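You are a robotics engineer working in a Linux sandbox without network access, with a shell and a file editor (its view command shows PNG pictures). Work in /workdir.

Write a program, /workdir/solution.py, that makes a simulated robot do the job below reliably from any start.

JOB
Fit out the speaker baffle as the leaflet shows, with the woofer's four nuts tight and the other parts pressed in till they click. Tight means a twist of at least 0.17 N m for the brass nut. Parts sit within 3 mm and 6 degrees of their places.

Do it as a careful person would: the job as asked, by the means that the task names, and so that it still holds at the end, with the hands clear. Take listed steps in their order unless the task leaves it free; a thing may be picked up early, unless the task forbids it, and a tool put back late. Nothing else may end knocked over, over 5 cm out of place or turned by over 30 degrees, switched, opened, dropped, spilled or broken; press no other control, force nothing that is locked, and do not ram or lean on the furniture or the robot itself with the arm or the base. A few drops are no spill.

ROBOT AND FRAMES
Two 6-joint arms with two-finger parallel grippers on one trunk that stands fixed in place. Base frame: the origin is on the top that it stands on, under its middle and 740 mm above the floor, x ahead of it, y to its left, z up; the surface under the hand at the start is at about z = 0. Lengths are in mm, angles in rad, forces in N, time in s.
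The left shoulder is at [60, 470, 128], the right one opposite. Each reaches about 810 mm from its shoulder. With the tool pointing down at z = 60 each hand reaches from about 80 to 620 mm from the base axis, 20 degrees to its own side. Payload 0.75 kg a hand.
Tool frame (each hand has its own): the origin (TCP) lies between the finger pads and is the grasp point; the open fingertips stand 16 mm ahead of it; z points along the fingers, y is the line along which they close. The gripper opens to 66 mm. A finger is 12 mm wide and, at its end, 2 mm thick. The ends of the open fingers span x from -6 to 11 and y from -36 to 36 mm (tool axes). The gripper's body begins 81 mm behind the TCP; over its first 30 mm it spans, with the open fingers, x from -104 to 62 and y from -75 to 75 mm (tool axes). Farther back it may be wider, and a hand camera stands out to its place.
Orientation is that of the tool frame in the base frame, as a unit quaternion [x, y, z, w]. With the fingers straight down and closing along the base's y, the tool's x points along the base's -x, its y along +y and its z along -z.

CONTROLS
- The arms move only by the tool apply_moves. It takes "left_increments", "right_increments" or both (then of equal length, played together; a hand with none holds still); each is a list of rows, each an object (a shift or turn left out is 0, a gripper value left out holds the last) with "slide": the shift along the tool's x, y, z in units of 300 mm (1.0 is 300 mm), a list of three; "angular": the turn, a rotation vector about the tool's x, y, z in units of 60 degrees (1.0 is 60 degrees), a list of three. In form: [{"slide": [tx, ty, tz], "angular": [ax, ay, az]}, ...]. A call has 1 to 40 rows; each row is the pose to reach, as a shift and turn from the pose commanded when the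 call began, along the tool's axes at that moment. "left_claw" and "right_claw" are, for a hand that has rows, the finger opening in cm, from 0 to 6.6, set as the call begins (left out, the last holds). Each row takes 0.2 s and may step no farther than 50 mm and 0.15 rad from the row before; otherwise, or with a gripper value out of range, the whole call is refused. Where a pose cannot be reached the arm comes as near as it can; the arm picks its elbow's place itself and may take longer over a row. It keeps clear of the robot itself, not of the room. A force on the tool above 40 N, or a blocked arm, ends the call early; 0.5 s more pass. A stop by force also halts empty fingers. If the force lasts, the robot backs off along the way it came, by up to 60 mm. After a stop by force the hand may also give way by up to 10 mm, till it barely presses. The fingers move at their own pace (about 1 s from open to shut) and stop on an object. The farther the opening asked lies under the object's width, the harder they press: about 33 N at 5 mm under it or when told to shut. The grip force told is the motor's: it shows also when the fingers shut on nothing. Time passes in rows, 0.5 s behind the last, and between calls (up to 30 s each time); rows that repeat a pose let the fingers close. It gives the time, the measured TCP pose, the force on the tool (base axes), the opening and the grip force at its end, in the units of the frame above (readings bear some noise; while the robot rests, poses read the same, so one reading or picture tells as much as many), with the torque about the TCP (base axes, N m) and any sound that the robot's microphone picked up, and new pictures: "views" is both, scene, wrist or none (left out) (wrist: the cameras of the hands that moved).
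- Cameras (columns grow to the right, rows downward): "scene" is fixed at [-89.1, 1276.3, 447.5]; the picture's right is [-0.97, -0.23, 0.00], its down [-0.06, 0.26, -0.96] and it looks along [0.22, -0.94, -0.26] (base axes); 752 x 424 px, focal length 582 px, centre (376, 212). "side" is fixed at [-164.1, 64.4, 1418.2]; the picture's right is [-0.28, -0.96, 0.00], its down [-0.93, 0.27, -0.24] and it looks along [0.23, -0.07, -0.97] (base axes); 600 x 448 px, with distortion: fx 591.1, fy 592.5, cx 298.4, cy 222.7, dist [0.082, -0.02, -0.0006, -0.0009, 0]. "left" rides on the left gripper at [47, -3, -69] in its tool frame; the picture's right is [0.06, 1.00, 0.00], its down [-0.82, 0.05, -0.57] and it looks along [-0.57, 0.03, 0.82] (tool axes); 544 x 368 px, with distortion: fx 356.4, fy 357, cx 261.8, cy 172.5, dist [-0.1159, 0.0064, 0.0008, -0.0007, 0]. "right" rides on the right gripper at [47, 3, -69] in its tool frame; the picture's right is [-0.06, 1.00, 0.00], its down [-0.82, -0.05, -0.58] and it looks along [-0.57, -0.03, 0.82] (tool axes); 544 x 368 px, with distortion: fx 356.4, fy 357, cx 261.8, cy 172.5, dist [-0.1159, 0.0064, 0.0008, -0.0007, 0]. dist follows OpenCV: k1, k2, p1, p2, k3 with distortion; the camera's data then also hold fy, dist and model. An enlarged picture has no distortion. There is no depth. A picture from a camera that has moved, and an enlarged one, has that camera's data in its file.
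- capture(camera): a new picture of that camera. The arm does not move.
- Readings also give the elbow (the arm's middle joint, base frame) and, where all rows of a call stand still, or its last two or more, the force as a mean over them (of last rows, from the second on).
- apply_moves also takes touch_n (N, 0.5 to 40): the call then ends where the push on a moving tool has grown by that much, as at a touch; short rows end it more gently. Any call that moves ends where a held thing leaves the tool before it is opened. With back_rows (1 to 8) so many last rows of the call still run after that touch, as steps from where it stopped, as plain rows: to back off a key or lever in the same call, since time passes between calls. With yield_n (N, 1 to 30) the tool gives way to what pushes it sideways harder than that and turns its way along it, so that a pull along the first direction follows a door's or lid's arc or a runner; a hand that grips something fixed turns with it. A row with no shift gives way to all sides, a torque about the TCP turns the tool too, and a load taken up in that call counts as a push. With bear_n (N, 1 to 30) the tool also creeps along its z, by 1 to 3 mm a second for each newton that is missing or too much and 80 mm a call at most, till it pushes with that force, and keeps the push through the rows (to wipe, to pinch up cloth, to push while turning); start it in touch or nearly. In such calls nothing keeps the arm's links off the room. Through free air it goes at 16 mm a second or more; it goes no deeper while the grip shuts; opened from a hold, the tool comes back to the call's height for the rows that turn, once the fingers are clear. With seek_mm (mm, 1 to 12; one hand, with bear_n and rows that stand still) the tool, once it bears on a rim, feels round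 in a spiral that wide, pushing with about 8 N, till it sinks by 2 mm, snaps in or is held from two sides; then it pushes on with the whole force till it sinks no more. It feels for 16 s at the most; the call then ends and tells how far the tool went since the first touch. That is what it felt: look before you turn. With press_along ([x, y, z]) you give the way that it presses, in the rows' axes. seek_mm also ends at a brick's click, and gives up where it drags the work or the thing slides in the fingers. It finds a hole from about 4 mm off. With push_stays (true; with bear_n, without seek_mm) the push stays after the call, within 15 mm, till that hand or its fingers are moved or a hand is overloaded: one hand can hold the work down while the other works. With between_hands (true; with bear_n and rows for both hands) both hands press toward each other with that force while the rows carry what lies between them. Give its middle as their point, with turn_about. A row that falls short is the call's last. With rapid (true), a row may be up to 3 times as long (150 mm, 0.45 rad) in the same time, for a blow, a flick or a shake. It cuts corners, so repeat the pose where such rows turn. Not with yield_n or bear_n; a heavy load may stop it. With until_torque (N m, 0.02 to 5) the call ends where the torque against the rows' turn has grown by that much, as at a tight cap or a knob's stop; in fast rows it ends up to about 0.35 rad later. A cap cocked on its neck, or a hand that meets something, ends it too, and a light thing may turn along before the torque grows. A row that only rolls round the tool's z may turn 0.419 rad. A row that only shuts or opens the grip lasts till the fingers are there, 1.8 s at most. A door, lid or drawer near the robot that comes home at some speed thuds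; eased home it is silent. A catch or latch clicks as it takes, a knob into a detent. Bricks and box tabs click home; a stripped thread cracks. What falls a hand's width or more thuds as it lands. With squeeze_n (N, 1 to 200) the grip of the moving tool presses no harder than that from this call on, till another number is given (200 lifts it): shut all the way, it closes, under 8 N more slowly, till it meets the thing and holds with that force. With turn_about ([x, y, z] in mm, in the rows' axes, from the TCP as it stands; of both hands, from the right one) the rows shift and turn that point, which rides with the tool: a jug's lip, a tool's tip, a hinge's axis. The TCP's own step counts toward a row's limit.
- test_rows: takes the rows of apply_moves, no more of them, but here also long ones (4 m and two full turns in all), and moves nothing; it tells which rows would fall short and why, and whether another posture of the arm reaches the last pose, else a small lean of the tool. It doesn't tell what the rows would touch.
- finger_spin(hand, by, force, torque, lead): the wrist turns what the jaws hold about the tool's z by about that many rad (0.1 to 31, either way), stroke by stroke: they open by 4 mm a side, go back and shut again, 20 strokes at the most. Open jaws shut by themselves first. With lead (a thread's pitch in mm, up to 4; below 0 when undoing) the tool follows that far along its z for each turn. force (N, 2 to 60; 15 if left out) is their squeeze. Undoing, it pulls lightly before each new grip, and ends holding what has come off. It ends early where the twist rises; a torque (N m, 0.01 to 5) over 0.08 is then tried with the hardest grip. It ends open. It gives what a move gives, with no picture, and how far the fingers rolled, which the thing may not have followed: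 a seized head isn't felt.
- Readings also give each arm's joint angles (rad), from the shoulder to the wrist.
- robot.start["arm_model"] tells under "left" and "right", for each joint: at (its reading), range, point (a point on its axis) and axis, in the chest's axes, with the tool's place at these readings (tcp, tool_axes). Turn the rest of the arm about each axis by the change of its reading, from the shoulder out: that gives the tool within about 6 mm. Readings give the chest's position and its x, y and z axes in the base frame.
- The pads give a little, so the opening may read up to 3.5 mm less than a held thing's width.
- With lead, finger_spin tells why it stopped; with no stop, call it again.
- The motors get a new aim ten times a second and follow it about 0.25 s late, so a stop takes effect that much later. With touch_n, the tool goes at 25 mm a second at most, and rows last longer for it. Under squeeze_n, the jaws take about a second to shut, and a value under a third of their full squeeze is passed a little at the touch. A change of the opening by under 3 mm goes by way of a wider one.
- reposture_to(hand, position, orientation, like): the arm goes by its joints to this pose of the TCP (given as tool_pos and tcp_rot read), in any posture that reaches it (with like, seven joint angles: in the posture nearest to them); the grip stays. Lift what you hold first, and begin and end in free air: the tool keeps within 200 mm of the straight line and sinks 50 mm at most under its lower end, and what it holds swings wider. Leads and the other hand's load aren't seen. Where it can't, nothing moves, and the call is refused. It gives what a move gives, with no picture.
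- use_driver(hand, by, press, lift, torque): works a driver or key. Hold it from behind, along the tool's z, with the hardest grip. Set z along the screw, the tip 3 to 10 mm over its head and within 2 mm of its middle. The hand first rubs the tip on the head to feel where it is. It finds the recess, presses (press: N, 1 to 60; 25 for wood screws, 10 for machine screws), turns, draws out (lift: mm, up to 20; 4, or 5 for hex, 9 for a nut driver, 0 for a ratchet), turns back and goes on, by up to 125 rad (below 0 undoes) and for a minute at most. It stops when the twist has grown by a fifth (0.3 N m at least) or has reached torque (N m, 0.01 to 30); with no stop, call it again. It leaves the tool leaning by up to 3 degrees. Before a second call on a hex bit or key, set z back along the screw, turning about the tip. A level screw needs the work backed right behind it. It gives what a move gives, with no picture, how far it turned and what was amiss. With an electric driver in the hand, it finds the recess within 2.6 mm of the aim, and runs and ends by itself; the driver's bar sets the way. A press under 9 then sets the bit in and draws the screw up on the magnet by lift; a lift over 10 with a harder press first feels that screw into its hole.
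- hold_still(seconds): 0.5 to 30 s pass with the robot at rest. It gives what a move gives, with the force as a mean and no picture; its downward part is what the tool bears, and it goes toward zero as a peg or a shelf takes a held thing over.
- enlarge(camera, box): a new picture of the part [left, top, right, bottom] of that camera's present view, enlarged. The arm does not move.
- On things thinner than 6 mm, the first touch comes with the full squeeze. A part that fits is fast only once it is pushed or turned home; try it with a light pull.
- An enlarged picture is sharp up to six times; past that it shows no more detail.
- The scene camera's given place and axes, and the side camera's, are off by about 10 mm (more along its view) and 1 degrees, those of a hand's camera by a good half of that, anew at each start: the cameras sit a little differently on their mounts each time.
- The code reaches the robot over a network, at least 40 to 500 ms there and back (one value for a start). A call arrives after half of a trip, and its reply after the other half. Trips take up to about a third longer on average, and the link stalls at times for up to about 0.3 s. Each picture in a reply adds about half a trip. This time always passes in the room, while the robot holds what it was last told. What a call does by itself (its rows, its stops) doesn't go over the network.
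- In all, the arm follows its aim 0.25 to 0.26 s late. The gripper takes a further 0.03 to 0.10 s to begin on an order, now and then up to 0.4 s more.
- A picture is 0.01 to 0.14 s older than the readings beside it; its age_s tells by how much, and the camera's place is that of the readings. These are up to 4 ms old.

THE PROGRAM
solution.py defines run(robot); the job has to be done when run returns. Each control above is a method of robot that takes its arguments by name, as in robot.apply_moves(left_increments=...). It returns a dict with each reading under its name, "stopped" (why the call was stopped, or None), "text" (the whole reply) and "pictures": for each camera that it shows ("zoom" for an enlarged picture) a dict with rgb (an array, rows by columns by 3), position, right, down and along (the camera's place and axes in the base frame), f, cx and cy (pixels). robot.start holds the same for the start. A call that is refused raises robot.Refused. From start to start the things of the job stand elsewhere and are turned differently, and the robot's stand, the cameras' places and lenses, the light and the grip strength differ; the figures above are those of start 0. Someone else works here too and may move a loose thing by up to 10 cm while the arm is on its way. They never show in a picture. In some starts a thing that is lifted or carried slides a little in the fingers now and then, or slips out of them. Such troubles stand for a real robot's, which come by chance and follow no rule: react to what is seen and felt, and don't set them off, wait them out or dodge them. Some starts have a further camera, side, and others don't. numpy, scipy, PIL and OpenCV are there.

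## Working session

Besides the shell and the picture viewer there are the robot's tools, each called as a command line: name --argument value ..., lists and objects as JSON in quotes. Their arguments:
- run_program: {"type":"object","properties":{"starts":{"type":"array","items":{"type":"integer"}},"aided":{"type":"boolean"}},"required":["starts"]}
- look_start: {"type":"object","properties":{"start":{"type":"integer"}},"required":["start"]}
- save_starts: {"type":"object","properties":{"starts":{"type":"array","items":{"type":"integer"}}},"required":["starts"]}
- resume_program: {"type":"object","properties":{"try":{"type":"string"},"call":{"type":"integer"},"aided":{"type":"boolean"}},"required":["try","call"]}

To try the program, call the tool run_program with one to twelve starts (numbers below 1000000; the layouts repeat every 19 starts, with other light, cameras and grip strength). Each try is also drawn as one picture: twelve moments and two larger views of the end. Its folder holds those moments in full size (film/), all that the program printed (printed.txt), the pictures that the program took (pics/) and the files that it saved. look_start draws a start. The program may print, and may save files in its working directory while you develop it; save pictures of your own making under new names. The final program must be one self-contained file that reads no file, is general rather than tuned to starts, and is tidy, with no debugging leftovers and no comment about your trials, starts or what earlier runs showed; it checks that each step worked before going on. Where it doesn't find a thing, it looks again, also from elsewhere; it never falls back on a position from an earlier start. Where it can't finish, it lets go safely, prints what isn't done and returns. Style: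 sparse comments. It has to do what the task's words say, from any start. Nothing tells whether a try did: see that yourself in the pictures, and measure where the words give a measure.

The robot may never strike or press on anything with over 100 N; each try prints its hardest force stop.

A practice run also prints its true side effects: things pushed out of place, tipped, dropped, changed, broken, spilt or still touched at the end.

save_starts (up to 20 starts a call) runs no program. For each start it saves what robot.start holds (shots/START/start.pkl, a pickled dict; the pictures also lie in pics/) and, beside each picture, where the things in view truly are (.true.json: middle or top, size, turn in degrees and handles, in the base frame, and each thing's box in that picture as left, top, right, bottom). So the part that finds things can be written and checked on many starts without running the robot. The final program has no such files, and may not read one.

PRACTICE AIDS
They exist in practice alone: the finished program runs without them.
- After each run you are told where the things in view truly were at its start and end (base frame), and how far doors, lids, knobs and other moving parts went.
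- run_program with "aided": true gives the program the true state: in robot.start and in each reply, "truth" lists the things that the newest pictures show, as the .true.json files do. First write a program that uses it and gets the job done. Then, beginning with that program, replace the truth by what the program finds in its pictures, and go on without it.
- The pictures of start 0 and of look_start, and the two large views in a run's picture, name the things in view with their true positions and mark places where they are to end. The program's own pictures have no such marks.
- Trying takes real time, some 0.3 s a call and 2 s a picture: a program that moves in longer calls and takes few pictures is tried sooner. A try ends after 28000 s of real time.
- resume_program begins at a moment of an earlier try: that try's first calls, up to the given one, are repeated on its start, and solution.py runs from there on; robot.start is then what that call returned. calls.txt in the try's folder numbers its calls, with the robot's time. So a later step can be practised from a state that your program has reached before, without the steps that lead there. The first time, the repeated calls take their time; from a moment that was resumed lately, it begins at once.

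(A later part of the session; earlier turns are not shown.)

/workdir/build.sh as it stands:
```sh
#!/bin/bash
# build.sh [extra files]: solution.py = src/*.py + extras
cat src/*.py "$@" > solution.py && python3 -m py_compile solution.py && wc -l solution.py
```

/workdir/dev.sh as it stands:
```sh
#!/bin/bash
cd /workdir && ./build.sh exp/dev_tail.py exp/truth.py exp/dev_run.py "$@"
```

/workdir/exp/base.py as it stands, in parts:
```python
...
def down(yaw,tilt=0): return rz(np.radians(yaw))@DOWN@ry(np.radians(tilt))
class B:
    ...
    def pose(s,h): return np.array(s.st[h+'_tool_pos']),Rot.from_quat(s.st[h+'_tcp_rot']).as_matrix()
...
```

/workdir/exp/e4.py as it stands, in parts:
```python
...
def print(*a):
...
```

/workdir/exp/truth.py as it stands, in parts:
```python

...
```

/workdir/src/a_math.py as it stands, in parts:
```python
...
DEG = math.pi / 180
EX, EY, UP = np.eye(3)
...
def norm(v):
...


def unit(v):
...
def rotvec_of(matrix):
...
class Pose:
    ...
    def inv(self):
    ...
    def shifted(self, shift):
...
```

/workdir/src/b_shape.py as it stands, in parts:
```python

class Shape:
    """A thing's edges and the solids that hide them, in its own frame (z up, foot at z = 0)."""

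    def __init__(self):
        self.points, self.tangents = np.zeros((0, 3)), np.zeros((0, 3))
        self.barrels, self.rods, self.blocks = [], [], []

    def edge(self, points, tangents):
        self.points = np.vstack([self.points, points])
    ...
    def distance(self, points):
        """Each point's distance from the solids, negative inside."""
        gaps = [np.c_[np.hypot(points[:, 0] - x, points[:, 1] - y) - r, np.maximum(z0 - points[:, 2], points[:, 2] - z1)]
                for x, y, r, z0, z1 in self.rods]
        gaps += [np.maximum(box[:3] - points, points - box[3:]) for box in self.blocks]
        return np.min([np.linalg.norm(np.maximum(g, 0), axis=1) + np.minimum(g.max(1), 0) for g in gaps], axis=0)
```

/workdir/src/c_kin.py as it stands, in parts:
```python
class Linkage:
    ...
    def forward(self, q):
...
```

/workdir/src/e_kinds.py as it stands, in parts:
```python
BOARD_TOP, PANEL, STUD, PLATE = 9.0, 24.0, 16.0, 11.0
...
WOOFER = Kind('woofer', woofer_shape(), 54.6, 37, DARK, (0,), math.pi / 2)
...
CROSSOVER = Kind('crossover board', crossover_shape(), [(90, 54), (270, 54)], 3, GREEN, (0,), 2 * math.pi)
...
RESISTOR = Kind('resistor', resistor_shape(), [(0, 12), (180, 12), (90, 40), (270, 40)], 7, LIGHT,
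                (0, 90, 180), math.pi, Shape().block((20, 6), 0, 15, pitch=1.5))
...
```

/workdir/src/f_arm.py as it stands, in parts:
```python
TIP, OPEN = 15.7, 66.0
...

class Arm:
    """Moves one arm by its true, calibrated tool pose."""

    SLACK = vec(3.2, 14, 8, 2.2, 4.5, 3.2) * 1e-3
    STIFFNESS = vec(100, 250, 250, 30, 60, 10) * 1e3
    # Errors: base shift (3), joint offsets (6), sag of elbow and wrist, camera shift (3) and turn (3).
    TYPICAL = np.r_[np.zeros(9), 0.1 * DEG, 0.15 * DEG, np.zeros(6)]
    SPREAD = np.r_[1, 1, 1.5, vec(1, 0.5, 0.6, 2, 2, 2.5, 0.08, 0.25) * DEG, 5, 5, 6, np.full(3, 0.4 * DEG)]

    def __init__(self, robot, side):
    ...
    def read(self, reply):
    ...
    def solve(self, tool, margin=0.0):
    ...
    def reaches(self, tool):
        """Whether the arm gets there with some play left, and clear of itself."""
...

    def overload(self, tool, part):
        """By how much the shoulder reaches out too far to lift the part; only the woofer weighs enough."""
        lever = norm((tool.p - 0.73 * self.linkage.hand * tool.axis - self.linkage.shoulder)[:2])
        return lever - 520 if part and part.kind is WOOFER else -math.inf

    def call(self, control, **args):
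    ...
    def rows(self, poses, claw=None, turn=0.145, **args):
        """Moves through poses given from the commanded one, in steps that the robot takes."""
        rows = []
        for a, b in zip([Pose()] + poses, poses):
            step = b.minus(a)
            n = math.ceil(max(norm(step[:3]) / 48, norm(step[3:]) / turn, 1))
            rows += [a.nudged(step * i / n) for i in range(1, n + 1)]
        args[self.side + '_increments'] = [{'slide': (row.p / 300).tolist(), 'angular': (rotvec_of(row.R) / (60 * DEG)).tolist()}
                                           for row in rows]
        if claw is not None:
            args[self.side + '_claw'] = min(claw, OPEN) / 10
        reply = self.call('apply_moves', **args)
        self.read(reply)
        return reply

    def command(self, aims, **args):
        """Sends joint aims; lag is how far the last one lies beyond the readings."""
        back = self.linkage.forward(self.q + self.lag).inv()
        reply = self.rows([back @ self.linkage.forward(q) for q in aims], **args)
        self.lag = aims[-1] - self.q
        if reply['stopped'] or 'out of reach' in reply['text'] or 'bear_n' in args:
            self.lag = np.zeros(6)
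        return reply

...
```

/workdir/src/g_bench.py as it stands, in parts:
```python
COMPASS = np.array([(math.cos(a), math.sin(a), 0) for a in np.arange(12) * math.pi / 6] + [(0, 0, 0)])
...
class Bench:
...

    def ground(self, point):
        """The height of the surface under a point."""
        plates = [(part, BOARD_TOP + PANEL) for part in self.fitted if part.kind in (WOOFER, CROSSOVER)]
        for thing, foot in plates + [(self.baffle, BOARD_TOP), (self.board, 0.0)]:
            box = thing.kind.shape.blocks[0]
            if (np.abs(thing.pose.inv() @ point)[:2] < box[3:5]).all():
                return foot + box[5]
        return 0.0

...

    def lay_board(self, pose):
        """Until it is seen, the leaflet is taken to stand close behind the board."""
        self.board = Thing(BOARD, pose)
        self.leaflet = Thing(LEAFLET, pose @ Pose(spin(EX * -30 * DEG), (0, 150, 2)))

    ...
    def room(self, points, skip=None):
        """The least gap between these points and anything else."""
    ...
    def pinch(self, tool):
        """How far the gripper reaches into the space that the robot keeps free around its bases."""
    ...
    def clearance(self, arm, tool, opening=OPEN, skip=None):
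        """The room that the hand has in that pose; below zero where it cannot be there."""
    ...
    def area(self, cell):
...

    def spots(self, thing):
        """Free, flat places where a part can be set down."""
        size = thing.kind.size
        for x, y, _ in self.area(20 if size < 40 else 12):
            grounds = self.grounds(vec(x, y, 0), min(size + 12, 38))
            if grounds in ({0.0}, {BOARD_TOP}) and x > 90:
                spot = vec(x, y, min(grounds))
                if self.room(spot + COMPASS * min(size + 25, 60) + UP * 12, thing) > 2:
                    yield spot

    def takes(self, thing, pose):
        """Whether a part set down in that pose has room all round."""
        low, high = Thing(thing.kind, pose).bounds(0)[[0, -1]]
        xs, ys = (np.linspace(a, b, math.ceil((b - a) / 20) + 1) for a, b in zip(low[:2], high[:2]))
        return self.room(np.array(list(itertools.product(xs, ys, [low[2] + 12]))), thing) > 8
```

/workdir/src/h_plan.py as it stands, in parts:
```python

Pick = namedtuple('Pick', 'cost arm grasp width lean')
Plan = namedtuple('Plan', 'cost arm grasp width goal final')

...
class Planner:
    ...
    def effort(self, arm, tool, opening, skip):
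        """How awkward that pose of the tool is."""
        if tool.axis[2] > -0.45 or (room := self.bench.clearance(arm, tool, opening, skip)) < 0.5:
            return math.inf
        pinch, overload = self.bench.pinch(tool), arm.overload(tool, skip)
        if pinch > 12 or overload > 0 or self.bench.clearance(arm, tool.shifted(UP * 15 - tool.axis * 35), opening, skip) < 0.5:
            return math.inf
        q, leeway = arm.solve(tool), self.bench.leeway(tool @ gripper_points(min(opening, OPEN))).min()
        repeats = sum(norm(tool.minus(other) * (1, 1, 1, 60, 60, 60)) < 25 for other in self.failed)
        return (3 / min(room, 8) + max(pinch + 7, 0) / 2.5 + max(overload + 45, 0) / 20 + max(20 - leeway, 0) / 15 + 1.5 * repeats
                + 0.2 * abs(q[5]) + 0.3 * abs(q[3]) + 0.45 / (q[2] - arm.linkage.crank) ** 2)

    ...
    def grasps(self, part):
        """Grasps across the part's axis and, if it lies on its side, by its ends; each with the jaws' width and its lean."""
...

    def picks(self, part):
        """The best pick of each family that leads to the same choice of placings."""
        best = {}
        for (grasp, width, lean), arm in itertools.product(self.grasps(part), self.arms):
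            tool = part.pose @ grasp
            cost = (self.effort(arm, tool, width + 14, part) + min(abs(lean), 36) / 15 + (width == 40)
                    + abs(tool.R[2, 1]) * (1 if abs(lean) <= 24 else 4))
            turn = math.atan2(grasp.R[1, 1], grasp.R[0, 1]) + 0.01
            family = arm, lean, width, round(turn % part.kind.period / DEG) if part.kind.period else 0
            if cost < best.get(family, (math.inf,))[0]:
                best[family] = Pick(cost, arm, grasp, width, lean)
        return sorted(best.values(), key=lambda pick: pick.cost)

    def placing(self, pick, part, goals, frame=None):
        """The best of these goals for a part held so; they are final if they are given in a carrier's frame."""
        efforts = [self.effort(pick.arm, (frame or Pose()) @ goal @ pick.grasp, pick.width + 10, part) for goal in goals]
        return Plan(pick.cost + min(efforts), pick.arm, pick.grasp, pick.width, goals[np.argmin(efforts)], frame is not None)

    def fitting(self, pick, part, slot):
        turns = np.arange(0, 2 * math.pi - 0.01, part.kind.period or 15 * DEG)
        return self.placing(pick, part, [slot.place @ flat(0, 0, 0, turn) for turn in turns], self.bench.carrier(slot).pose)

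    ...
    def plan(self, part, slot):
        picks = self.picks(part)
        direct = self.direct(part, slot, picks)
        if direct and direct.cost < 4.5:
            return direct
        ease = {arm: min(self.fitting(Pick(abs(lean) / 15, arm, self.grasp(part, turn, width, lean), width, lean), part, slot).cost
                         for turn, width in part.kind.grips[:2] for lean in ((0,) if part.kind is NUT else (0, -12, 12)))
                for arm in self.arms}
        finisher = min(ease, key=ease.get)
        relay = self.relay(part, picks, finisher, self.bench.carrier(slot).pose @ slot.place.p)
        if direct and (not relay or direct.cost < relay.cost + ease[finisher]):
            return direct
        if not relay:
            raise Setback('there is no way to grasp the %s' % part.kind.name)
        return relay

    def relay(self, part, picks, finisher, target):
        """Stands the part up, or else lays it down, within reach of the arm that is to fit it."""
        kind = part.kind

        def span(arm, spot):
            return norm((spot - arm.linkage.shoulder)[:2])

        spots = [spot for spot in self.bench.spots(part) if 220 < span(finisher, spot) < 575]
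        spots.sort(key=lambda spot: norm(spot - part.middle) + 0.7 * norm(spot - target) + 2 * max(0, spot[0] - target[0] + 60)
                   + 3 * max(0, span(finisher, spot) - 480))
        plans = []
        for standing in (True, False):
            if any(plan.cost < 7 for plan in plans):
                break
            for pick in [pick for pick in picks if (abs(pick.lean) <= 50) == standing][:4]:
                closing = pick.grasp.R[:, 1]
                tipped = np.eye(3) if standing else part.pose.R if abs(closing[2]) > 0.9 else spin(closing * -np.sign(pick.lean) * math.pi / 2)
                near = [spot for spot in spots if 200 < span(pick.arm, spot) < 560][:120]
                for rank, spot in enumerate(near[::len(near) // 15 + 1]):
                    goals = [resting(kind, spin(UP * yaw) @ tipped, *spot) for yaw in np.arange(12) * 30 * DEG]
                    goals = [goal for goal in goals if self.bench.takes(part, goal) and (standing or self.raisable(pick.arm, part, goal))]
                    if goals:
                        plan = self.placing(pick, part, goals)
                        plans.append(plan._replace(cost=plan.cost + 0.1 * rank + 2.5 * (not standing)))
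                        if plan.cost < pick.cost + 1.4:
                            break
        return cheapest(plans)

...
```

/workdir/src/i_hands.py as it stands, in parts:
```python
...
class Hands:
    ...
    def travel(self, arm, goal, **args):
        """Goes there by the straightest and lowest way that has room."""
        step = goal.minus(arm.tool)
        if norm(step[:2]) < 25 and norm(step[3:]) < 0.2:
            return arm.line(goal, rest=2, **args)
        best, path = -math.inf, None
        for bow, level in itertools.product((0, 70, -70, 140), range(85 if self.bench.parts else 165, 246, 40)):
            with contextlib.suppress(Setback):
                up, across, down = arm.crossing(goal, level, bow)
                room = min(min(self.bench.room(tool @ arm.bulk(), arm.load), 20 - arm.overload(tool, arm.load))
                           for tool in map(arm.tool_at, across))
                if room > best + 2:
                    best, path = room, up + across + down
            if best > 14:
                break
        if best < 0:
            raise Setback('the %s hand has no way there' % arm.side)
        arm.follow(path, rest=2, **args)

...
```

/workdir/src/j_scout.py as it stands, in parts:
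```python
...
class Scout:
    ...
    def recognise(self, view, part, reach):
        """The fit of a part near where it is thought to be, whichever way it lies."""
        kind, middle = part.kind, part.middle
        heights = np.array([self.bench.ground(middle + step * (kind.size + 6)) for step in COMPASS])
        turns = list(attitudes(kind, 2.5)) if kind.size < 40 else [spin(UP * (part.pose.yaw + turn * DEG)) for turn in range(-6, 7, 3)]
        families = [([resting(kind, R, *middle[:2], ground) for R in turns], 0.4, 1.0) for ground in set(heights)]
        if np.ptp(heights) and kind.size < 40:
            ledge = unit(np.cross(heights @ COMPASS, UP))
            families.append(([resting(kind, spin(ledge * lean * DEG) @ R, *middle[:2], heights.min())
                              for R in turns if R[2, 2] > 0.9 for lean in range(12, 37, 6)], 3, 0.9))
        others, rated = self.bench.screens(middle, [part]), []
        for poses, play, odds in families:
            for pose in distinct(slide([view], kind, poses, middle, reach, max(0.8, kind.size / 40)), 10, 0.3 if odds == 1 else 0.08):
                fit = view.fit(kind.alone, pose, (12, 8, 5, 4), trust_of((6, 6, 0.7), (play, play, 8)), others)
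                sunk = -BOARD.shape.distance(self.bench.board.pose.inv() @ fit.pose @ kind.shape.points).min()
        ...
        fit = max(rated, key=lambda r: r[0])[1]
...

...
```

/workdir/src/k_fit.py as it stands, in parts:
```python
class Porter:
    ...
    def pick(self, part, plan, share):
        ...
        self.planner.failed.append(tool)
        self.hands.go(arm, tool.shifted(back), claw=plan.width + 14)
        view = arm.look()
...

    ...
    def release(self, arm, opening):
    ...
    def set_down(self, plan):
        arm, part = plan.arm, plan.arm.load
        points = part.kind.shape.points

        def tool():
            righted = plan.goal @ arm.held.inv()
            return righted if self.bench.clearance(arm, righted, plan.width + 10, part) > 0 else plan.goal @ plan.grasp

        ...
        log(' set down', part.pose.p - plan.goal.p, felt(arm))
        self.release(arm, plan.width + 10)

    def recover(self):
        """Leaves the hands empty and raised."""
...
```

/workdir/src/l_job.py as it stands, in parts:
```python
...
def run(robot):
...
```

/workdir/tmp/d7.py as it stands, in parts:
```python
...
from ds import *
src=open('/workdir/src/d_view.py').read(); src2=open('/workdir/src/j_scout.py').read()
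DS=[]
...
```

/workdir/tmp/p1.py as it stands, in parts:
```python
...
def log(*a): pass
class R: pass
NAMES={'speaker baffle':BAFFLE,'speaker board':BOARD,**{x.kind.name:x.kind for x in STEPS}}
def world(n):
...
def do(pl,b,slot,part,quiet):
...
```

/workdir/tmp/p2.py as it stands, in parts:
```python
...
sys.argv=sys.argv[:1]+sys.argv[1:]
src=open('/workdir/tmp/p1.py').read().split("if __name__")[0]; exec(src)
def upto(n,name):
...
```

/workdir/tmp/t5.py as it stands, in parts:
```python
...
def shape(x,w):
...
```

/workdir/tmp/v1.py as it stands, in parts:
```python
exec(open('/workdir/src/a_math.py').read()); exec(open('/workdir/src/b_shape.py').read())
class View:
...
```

```bash
cd /workdir; head -50 runs/023_start6/out.txt | cut -c1-200; wc -l runs/023_start6/out.txt
```

```text
None (2, "right hand would fall short: row 19, 20, 21, 22, 23, 24, 25, 26, 27 (row 19: the arm would meet the robot's body; short by 4.0 mm and 0.0 rad; no clear posture reaches the last pose from her
66 (2, "right hand would fall short: row 19, 20, 21, 22, 23, 24, 25, 26, 27 (row 19: the arm would meet the robot's body; short by 4.0 mm and 0.0 rad; no clear posture reaches the last pose from here)
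20 (2, "right hand would fall short: row 19, 20, 21, 22, 23, 24, 25, 26, 27 (row 19: the arm would meet the robot's body; short by 4.0 mm and 0.0 rad; no clear posture reaches the last pose from here)
22 40 90 -34 8 -10 0 3 True [1.1, 0.01, 2.49, -0.04, 1.25, 2.9] 
22 40 90 -45 8 0 0 9 True [1.23, 0.16, 2.41, -0.12, 1.36, 2.91] 
22 40 90 -45 8 -10 0 3 False [1.14, 0.17, 2.4, -0.06, 1.37, 2.96] 
22 40 270 34 0 -10 0 7 True [1.22, 0.02, 2.5, -0.12, 1.21, -0.12] 
22 40 270 34 8 -10 0 10 True [1.33, 0.01, 2.52, -0.2, 1.2, 0.0] 
22 40 270 34 -8 -10 0 5 True [1.11, 0.04, 2.48, -0.04, 1.23, -0.24] 
22 40 270 45 0 0 0 13 True [1.34, 0.17, 2.43, -0.18, 1.32, -0.13] 
22 40 270 45 0 -10 0 7 True [1.24, 0.18, 2.41, -0.13, 1.34, -0.09] 
22 40 270 45 8 -10 0 10 True [1.34, 0.17, 2.42, -0.2, 1.33, -0.0] 
22 40 270 45 -8 0 0 10 True [1.24, 0.19, 2.4, -0.11, 1.34, -0.22] 
22 40 270 45 -8 -10 0 4 True [1.14, 0.19, 2.39, -0.06, 1.35, -0.18] 
18 40 90 -24 8 -10 0 2 True [1.06, -0.14, 2.57, -0.01, 1.15, 2.82]  row 27 (row 27: the arm would meet the robot's body; short by 4.0 mm and 0.0 rad;
18 40 90 -34 0 -10 0 6 False [1.21, -0.01, 2.51, -0.12, 1.22, 3.02]  row 27 (row 27: the arm would meet the robot's body; short by 3.0 mm and 0.0 rad;
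18 40 90 -45 0 0 0 12 False [1.33, 0.14, 2.44, -0.19, 1.33, 3.0]  row 27 (row 27: the arm would meet the robot's body; short by 4.0 mm and 0.0 rad;
18 40 270 24 -8 -10 0 5 True [1.06, -0.12, 2.56, -0.01, 1.14, -0.32]  row 27 (row 27: the arm would meet the robot's body; short by 4.0 mm and 0.0 rad;
18 40 270 34 -8 0 0 11 True [1.19, 0.03, 2.49, -0.09, 1.23, -0.3]  row 27 (row 27: the arm would meet the robot's body; short by 5.0 mm and 0.0 rad;
16 40 270 24 0 -10 0 7 True [1.19, -0.15, 2.58, -0.1, 1.12, -0.16]  row 26, 27 (row 26: the arm would meet the robot's body; short by 4.0 mm and 0.0 
16 40 270 34 0 0 0 13 True [1.3, 0.0, 2.52, -0.17, 1.2, -0.18]  row 26, 27 (row 26: the arm would meet the robot's body; short by 4.0 mm and 0.0 
16 40 270 45 8 0 0 15 True [1.44, 0.16, 2.45, -0.25, 1.31, -0.04]  row 26, 27 (row 26: the arm would meet the robot's body; short by 4.0 mm and 0.0 
16 40 270 45 -8 10 0 16 True [1.33, 0.18, 2.42, -0.17, 1.33, -0.26]  row 26, 27 (row 26: the arm would meet the robot's body; short by 4.0 mm and 0.0 
14 40 90 -24 0 -10 0 3 False [1.19, -0.17, 2.59, -0.1, 1.13, 2.98]  row 25, 26, 27 (row 25: the arm would meet the robot's body; short by 4.0 mm and 
14 40 90 -34 8 0 0 9 True [1.19, 0.0, 2.5, -0.09, 1.24, 2.84]  row 25, 26, 27 (row 25: the arm would meet the robot's body; short by 4.0 mm and 
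14 40 90 -45 8 10 0 15 True [1.33, 0.15, 2.43, -0.18, 1.34, 2.87]  row 25, 26, 27 (row 25: the arm would meet the robot's body; short by 5.0 mm and 
14 40 270 45 0 10 0 18 True [1.43, 0.15, 2.45, -0.24, 1.3, -0.17]  row 25, 26, 27 (row 25: the arm would meet the robot's body; short by 5.0 mm and 
14 12 180 45 24 10 -12 4 True [0.83, 0.26, 2.34, 0.06, 1.41, 0.42]  row 25, 26, 27 (row 25: the arm would meet the robot's body; short by 3.0 mm and 
12 40 90 -24 8 0 0 8 True [1.13, -0.14, 2.58, -0.06, 1.15, 2.75]  row 24, 25, 26, 27 (row 24: the arm would meet the robot's body; short by 5.0 mm 
12 40 90 -34 0 0 0 12 False [1.3, -0.02, 2.53, -0.17, 1.21, 2.96]  row 24, 25, 26, 27 (row 24: the arm would meet the robot's body; short by 3.0 mm 
12 40 90 -45 0 10 0 17 False [1.43, 0.13, 2.47, -0.24, 1.31, 2.96]  row 24, 25, 26, 27 (row 24: the arm would meet the robot's body; short by 5.0 mm 
12 40 270 24 8 -10 0 9 True [1.32, -0.16, 2.6, -0.2, 1.11, 0.0]  row 24, 25, 26, 27 (row 24: the arm would meet the robot's body; short by 4.0 mm 
12 40 270 24 -8 0 0 11 True [1.14, -0.13, 2.57, -0.06, 1.14, -0.39]  row 24, 25, 26, 27 (row 24: the arm would meet the robot's body; short by 4.0 mm 
12 40 270 34 8 0 0 15 True [1.42, -0.01, 2.54, -0.25, 1.19, -0.05]  row 24, 25, 26, 27 (row 24: the arm would meet the robot's body; short by 5.0 mm 
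12 40 270 34 -8 10 0 16 True [1.28, 0.02, 2.5, -0.14, 1.22, -0.35]  row 24, 25, 26, 27 (row 24: the arm would meet the robot's body; short by 5.0 mm 
12 12 180 34 24 10 -12 6 True [0.89, 0.13, 2.41, 0.02, 1.31, 0.56]  row 24, 25, 26, 27 (row 24: the arm would meet the robot's body; short by 4.0 mm 
12 12 180 45 12 10 -12 9 True [0.69, 0.2, 2.39, 0.15, 1.35, 0.32]  row 24, 25, 26, 27 (row 24: the arm would meet the robot's body; short by 3.0 mm 
12 12 180 45 24 0 -12 10 True [0.73, 0.25, 2.35, 0.12, 1.4, 0.46]  row 24, 25, 26, 27 (row 24: the arm would meet the robot's body; short by 4.0 mm 
10 40 270 45 8 10 0 20 True [1.54, 0.14, 2.49, -0.31, 1.28, -0.07]  row 23, 24, 25, 26, 27 (row 23: the arm would meet the robot's body; short by 4.0
10 12 180 34 12 10 -12 10 True [0.75, 0.06, 2.47, 0.12, 1.24, 0.42]  row 23, 24, 25, 26, 27 (row 23: the arm would meet the robot's body; short by 4.0
10 12 180 45 0 10 -12 12 True [0.55, 0.16, 2.44, 0.26, 1.31, 0.19]  row 23, 24, 25, 26, 27 (row 23: the arm would meet the robot's body; short by 3.0
10 12 180 45 12 0 -12 14 True [0.6, 0.19, 2.41, 0.21, 1.33, 0.36]  row 23, 24, 25, 26, 27 (row 23: the arm would meet the robot's body; short by 4.0
8 40 90 -34 8 10 0 15 True [1.27, -0.01, 2.52, -0.15, 1.23, 2.78]  row 22, 23, 24, 25, 26, 27 (row 22: the arm would meet the robot's body; short by
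8 40 270 24 0 0 0 13 True [1.26, -0.16, 2.6, -0.15, 1.11, -0.24]  row 22, 23, 24, 25, 26, 27 (row 22: the arm would meet the robot's body; short by
8 40 270 34 0 10 0 18 True [1.39, -0.01, 2.54, -0.22, 1.19, -0.23]  row 22, 23, 24, 25, 26, 27 (row 22: the arm would meet the robot's body; short by
8 12 180 24 24 10 -12 8 True [0.96, 0.01, 2.47, -0.03, 1.24, 0.7]  row 22, 23, 24, 25, 26, 27 (row 22: the arm would meet the robot's body; short by
8 12 180 34 24 0 -12 12 True [0.8, 0.13, 2.42, 0.07, 1.3, 0.61]  row 22, 23, 24, 25, 26, 27 (row 22: the arm would meet the robot's body; short by
8 12 180 34 24 -10 -12 17 True [0.71, 0.12, 2.43, 0.13, 1.29, 0.66]  row 22, 23, 24, 25, 26, 27 (row 22: the arm would meet the robot's body; short by
8 12 180 45 24 10 0 14 True [0.86, 0.25, 2.37, 0.08, 1.4, 0.44]  row 22, 23, 24, 25, 26, 27 (row 22: the arm would meet the robot's body; short by
8 12 180 45 24 -10 -12 15 True [0.63, 0.24, 2.37, 0.18, 1.38, 0.5]  row 22, 23, 24, 25, 26, 27 (row 22: the arm would meet the robot's body; short by
228 runs/023_start6/out.txt
```

```bash
cd /workdir; cp -r src /tmp/src_bak4; python3 - <<'E'
import re
def sub(p,a,b,n=1):
    s=open(p).read(); assert s.count(a)>=1,(p,a); assert n==0 or s.count(a)==n,(p,a,s.count(a)); open(p,'w').write(s.replace(a,b))
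f='src/f_arm.py'
sub(f,'''class Arm:
    """Moves''','''def increments(poses):
    return [{'slide': (pose.p / 300).tolist(), 'angular': (rotvec_of(pose.R) / (60 * DEG)).tolist()} for pose in poses]


class Arm:
    """Moves''')
sub(f,'''        args[self.side + '_increments'] = [{'slide': (row.p / 300).tolist(), 'angular': (rotvec_of(row.R) / (60 * DEG)).tolist()}
                                           for row in rows]
''','''        args[self.side + '_increments'] = increments(rows)
''')
sub(f,'''    def command(self, aims, **args):
        """Sends joint aims; lag is how far the last one lies beyond the readings."""
        back = self.linkage.forward(self.q + self.lag).inv()
        reply = self.rows([back @ self.linkage.forward(q) for q in aims], **args)
''','''    def relative(self, aims):
        """The poses of these joint aims, seen from the commanded one; lag is how far that lies beyond the readings."""
        back = self.linkage.forward(self.q + self.lag).inv()
        return [back @ self.linkage.forward(q) for q in aims]

    def admits(self, tool):
        """Asks the robot whether it lets the hand come that near to its base, and a little nearer."""
        tool = tool.shifted(unit((self.linkage.shoulder - tool.p) * (1, 1, 0)) * 3)
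        way = [self.solve(tool.shifted(UP * up - tool.axis * back)) for up, back in ((50, 40), (0, 40), (0, 0))]
        if any(q is None for q in way):
            return False
        way = [self.q + (way[0] - self.q) * s for s in (0.25, 0.5, 0.75)] + way
        return 'short' not in self.call('test_rows', **{self.side + '_increments': increments(self.relative(way))})['text']

    def command(self, aims, **args):
        reply = self.rows(self.relative(aims), **args)
''')
f='src/h_plan.py'
sub(f,"'cost arm grasp width lean'","'cost arm grasp width opening lean'")
sub(f,"'cost arm grasp width goal final'","'cost arm grasp width opening goal final'")
sub(f,"if pinch > 12 or overload > 0 or","if pinch > 25 or overload > 20 or")
sub(f,'''        return (3 / min(room, 8) + max(pinch + 7, 0) / 2.5 + max(overload + 45, 0) / 20 + max(20 - leeway, 0) / 15 + 1.5 * repeats
                + 0.2''','''        return (3 / min(room, 8) + np.interp(pinch, (-7, 3, 25), (0, 4, 6)) + np.interp(overload, (-45, 0, 20), (0, 2.2, 7))
                + max(20 - leeway, 0) / 15 + 1.5 * repeats + 0.2''')
s=open(f).read()
a=s.index("    def picks(self, part):"); b=s.index("    def placing(")
s=s[:a]+'''    def picks(self, part):
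        """The best pick of each family that leads to the same choice of placings."""
        picks, best = [], {}
        for (grasp, width, lean), arm in itertools.product(self.grasps(part), self.arms):
            shifts = (0, -10, 10) if part.kind is RESISTOR and width < 40 else (0,)
            for shift, gap in itertools.product(shifts, (14, 7)):
                tool = part.pose @ grasp.shifted(EX * shift)
                effort = self.effort(arm, tool, width + gap, part)
                cost = (effort + min(abs(lean), 36) / 15 + abs(tool.R[2, 1]) * (1 if abs(lean) <= 24 else 4)
                        + (width == 40) + 1.5 * (gap < 14) + 0.15 * abs(shift))
                picks.append(Pick(cost, arm, grasp.shifted(EX * shift), width, width + gap, lean))
                if effort < 2 or not arm.reaches(tool):
                    break
        for pick in sorted(picks, key=lambda pick: pick.cost):
            tool, turn = part.pose @ pick.grasp, math.atan2(pick.grasp.R[1, 1], pick.grasp.R[0, 1]) + 0.01
            family = pick.arm, pick.lean, pick.width, round(turn % part.kind.period / DEG) if part.kind.period else 0
            if pick.cost < math.inf and family not in best and (self.bench.pinch(tool) < -15 or pick.arm.admits(tool)):
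                best[family] = pick
        return list(best.values())

'''+s[b:]
s=s.replace('''        efforts = [self.effort(pick.arm, (frame or Pose()) @ goal @ pick.grasp, pick.width + 10, part) for goal in goals]
        return Plan(pick.cost + min(efforts), pick.arm, pick.grasp, pick.width, goals[np.argmin(efforts)], frame is not None)''',
'''        efforts = [self.effort(pick.arm, (frame or Pose()) @ goal @ pick.grasp, pick.width + 10, part) for goal in goals]
        return Plan(pick.cost + min(efforts), *pick[1:5], goals[np.argmin(efforts)], frame is not None)''')
s=s.replace("self.grasp(part, turn, width, lean), width, lean), part, slot).cost","self.grasp(part, turn, width, lean), width, OPEN, lean), part, slot).cost")
open(f,'w').write(s)
sub('src/i_hands.py',"20 - arm.overload(tool, arm.load)","25 - arm.overload(tool, arm.load)")
f='src/k_fit.py'
sub(f,"claw=plan.width + 14)","claw=plan.opening)")
sub(f,"        self.release(arm, plan.width + 10)\n\n    def recover","        self.release(arm, opening)\n\n    def recover")
sub(f,"        points = part.kind.shape.points\n","        points, opening = part.kind.shape.points, min(plan.opening, plan.width + 10)\n")
sub(f,"self.bench.clearance(arm, righted, plan.width + 10, part)","self.bench.clearance(arm, righted, opening, part)")
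sub('tmp/p1.py',"class R: pass","class R: pass\nArm.admits=lambda s,t: True")
E
cat > tmp/p4.py <<'E'
exec(open('/workdir/tmp/p2.py').read())
import cProfile,pstats
def go():
  for n,name in ((2,'resistor'),(6,'resistor'),(12,'woofer'),(7,'port tube'),(9,'crossover board')):
    arms,b,pl,slot,part=upto(n,name); print(n,name,do(pl,b,slot,part,False))
cProfile.run('go()','/tmp/prof'); pstats.Stats('/tmp/prof').sort_stats('cumtime').print_stats(32)
E
python3 tmp/p4.py | cut -c1-260
```

```text
2 resistor ['r relay[ 127. -250.    6.]/90 c10.3 tilt90 w15 pinch-6 8.4s', 'r relay[ 120. -250.    0.]/0 c6.7 tilt40 w40 pinch-20 7.7s', 'r fit c1.9 tilt0 w12 pinch-20 1.1s']
6 resistor ['r fit c9.2 tilt12 w40 pinch16 6.1s']
12 woofer ['l fit c8.9 tilt24 w55 pinch-20 lever402 14.2s']
7 port tube ['r relay[ 107. -237.   20.]/90 c9.6 tilt128 w34 pinch-4 10.3s', 'r relay[ 150. -240.    0.]/0 c4.2 tilt50 w34 pinch-7 7.4s', 'r fit c1.4 tilt0 w34 pinch-20 6.4s']
9 crossover board ['r fit c4.3 tilt0 w54 pinch-20 0.3s']
Tue Dec 22 07:19:16 2026    /tmp/prof

         14326076 function calls (14323722 primitive calls) in 62.232 seconds

   Ordered by: cumulative time
   List reduced from 356 to 32 due to restriction <32>

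   ncalls  tottime  percall  cumtime  percall filename:lineno(function)
        1    0.000    0.000   62.236   62.236 {built-in method builtins.exec}
        1    0.000    0.000   62.236   62.236 <string>:1(<module>)
        1    0.001    0.001   62.236   62.236 /workdir/tmp/p4.py:3(go)
        5    0.001    0.000   62.015   12.403 <string>:22(do)
        9    0.003    0.000   62.006    6.890 <string>:1149(plan)
        6    0.062    0.010   38.501    6.417 <string>:1165(relay)
     8139    0.430    0.000   32.575    0.004 <string>:1017(room)
     4915    0.126    0.000   27.902    0.006 <string>:1077(effort)
    69412    9.844    0.000   27.303    0.000 <string>:174(distance)
     2286    0.293    0.000   25.832    0.011 <string>:1044(spots)
     4462    0.099    0.000   24.668    0.006 <string>:1028(clearance)
      168    0.017    0.000   14.423    0.086 <string>:1136(placing)
     9561    0.982    0.000   13.515    0.001 <string>:1001(grounds)
        9    0.121    0.013   12.715    1.413 <string>:1116(picks)
   124358    4.152    0.000   12.538    0.000 <string>:992(ground)
      122    0.007    0.000   10.768    0.088 <string>:1141(fitting)
41911/39579    0.090    0.000    8.107    0.000 {built-in method builtins.min}
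   992830    7.773    0.000    7.773    0.000 {method 'reduce' of 'numpy.ufunc' objects}
       84    0.001    0.000    7.571    0.090 <string>:1154(<genexpr>)
    12606    0.440    0.000    6.968    0.001 <string>:1009(leeway)
   573136    4.932    0.000    5.568    0.000 <string>:60(__matmul__)
     1236    0.093    0.000    4.815    0.004 <string>:1054(takes)
     8139    0.586    0.000    4.543    0.001 <string>:985(around)
   415967    3.460    0.000    4.464    0.000 <string>:65(inv)
     4461    0.078    0.000    4.298    0.001 <string>:651(solve)
      252    0.017    0.000    3.851    0.015 <string>:1193(raisable)
     7180    0.451    0.000    3.841    0.001 <string>:655(reaches)
        9    0.000    0.000    3.216    0.357 <string>:1145(direct)
   222507    0.360    0.000    3.191    0.000 {method 'max' of 'numpy.ndarray' objects}
    11651    0.884    0.000    3.127    0.000 <string>:212(inverse)
```

```bash
cd /workdir; cat > tmp/ed.py <<'E'
def sub(p,a,b,n=1):
    p='/workdir/'+p; s=open(p).read(); assert s.count(a)>=1,(p,a); assert n==0 or s.count(a)==n,(p,a,s.count(a)); open(p,'w').write(s.replace(a,b))
def between(p,a,b,new):
    p='/workdir/'+p; s=open(p).read(); i=s.index(a); j=s.index(b,i) if b else len(s); open(p,'w').write(s[:i]+new+s[j:])
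E
python3 - <<'E'
exec(open('/workdir/tmp/ed.py').read())
between('src/b_shape.py',"        gaps = [np.c_[np.hypot",None,'''        x0, y0, z0, x1, y1, z1, r = np.array([(x, y, z0, x, y, z1, r) for x, y, r, z0, z1 in self.rods]
                                             + [(*box, 0) for box in self.blocks]).T[:, :, None]
        x, y, z = points.T
        level = corner_gap(np.maximum(x0 - x, x - x1), np.maximum(y0 - y, y - y1)) - r
        return corner_gap(level, np.maximum(z0 - z, z - z1)).min(0)
''')
sub('src/b_shape.py','class Shape:','''def corner_gap(a, b):
    """The distance from a corner, from the distances beyond its two faces."""
    return np.hypot(np.maximum(a, 0), np.maximum(b, 0)) + np.minimum(np.maximum(a, b), 0)


class Shape:''')
between('src/g_bench.py',"    def ground(self, point):","    def lay_board",'''    def ground(self, points):
        """The height of the surface under each point."""
        plates, height = [(part, BOARD_TOP + PANEL) for part in self.fitted if part.kind in (WOOFER, CROSSOVER)], 0.0
        for thing, foot in [(self.board, 0), (self.baffle, BOARD_TOP)] + plates:
            box = thing.kind.shape.blocks[0]
            height = np.where((np.abs(thing.pose.inv() @ points)[..., :2] < box[3:5]).all(-1), foot + box[5], height)
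        return height

''')
between('src/g_bench.py',"    def spots(self, thing):","    def takes",'''    def spots(self, thing, arm):
        """Free, flat places within the arm's reach where a part can be set down."""
        size = thing.kind.size
        spots = self.area(20 if size < 40 else 12)
        heights, span = self.ground(spots[:, None] + COMPASS * min(size + 12, 38)), arm.span(spots)
        spots[:, 2] = heights.max(1)
        spots = spots[(np.ptp(heights, axis=1) == 0) & (spots[:, 2] <= BOARD_TOP) & (spots[:, 0] > 90) & (span > 220) & (span < 575)]
        return [spot for spot in spots if self.room(spot + COMPASS * min(size + 25, 60) + UP * 12, thing) > 2]

''')
sub('src/f_arm.py','''    def overload(self, tool, part):
        """By how much the shoulder reaches out too far to lift the part; only the woofer weighs enough."""
        lever = norm((tool.p - 0.73 * self.linkage.hand * tool.axis - self.linkage.shoulder)[:2])
''','''    def span(self, points):
        """How far out from the shoulder the points lie."""
        return np.linalg.norm((points - self.linkage.shoulder)[..., :2], axis=-1)

    def overload(self, tool, part):
        """By how much the shoulder reaches out too far to lift the part; only the woofer weighs enough."""
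        lever = self.span(tool.p - 0.73 * self.linkage.hand * tool.axis)
''')
between('src/h_plan.py',"        kind = part.kind\n\n        def span","        for standing in",'''        kind, plans = part.kind, []
        spots = sorted(self.bench.spots(part, finisher), key=lambda spot: norm(spot - part.middle) + 0.7 * norm(spot - target)
                       + 2 * max(0, spot[0] - target[0] + 60) + 3 * max(0, finisher.span(spot) - 480))
''')
sub('src/h_plan.py',"span(pick.arm, spot)","pick.arm.span(spot)")
sub('src/j_scout.py',"np.array([self.bench.ground(middle + step * (kind.size + 6)) for step in COMPASS])","self.bench.ground(middle + COMPASS * (kind.size + 6))")
E
grep -n "grounds\|\.ground(" src/*.py; python3 tmp/p4.py | cut -c1-260 | head -24
```

```text
src/g_bench.py:121:        heights, span = self.ground(spots[:, None] + COMPASS * min(size + 12, 38)), arm.span(spots)
src/j_scout.py:73:        centre = (near @ (UP * PANEL)) if near else view.ground(view.centre - (0, 50), BOARD_TOP + PANEL)[0]
src/j_scout.py:103:                        x, y, _ = view.ground(view.pixels(fit.pose.p), BOARD_TOP)[0]
src/j_scout.py:125:        poses = [resting(kind, R, *point[:2], self.bench.ground(point)) for R in attitudes(kind) if R[2, 2] > -0.5]
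src/j_scout.py:138:        heights = self.bench.ground(middle + COMPASS * (kind.size + 6))
src/k_fit.py:118:            part.pose = resting(part.kind, self.way_back.goal.R, x, y, self.bench.ground(below))
2 resistor ['r relay[ 127. -250.    6.]/90 c10.3 tilt90 w15 pinch-6 3.2s', 'r relay[ 120. -250.    0.]/0 c6.7 tilt40 w40 pinch-20 2.5s', 'r fit c1.9 tilt0 w12 pinch-20 0.6s']
6 resistor ['r fit c9.2 tilt12 w40 pinch16 1.5s']
12 woofer ['l fit c8.9 tilt24 w55 pinch-20 lever402 6.5s']
7 port tube ['r relay[ 107. -237.   20.]/90 c9.6 tilt128 w34 pinch-4 5.9s', 'r relay[ 150. -240.    0.]/0 c4.2 tilt50 w34 pinch-7 3.6s', 'r fit c1.4 tilt0 w34 pinch-20 4.9s']
9 crossover board ['r fit c4.3 tilt0 w54 pinch-20 0.2s']
Tue Dec 22 07:20:08 2026    /tmp/prof

         4621982 function calls (4619628 primitive calls) in 29.005 seconds

   Ordered by: cumulative time
   List reduced from 358 to 32 due to restriction <32>

   ncalls  tottime  percall  cumtime  percall filename:lineno(function)
        1    0.000    0.000   29.010   29.010 {built-in method builtins.exec}
        1    0.000    0.000   29.010   29.010 <string>:1(<module>)
        1    0.001    0.001   29.010   29.010 /workdir/tmp/p4.py:3(go)
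        5    0.001    0.000   28.849    5.770 <string>:22(do)
        9    0.003    0.000   28.841    3.205 <string>:1154(plan)
     4915    0.124    0.000   19.174    0.004 <string>:1082(effort)
     4462    0.107    0.000   16.393    0.004 <string>:1034(clearance)
     5864    0.318    0.000   13.372    0.002 <string>:1023(room)
        6    0.042    0.007   12.135    2.022 <string>:1170(relay)
        9    0.141    0.016   10.073    1.119 <string>:1121(picks)
      168    0.017    0.000    9.240    0.055 <string>:1141(placing)
```

```bash
cd /workdir; ./dev.sh
```

```text
1993 solution.py
```

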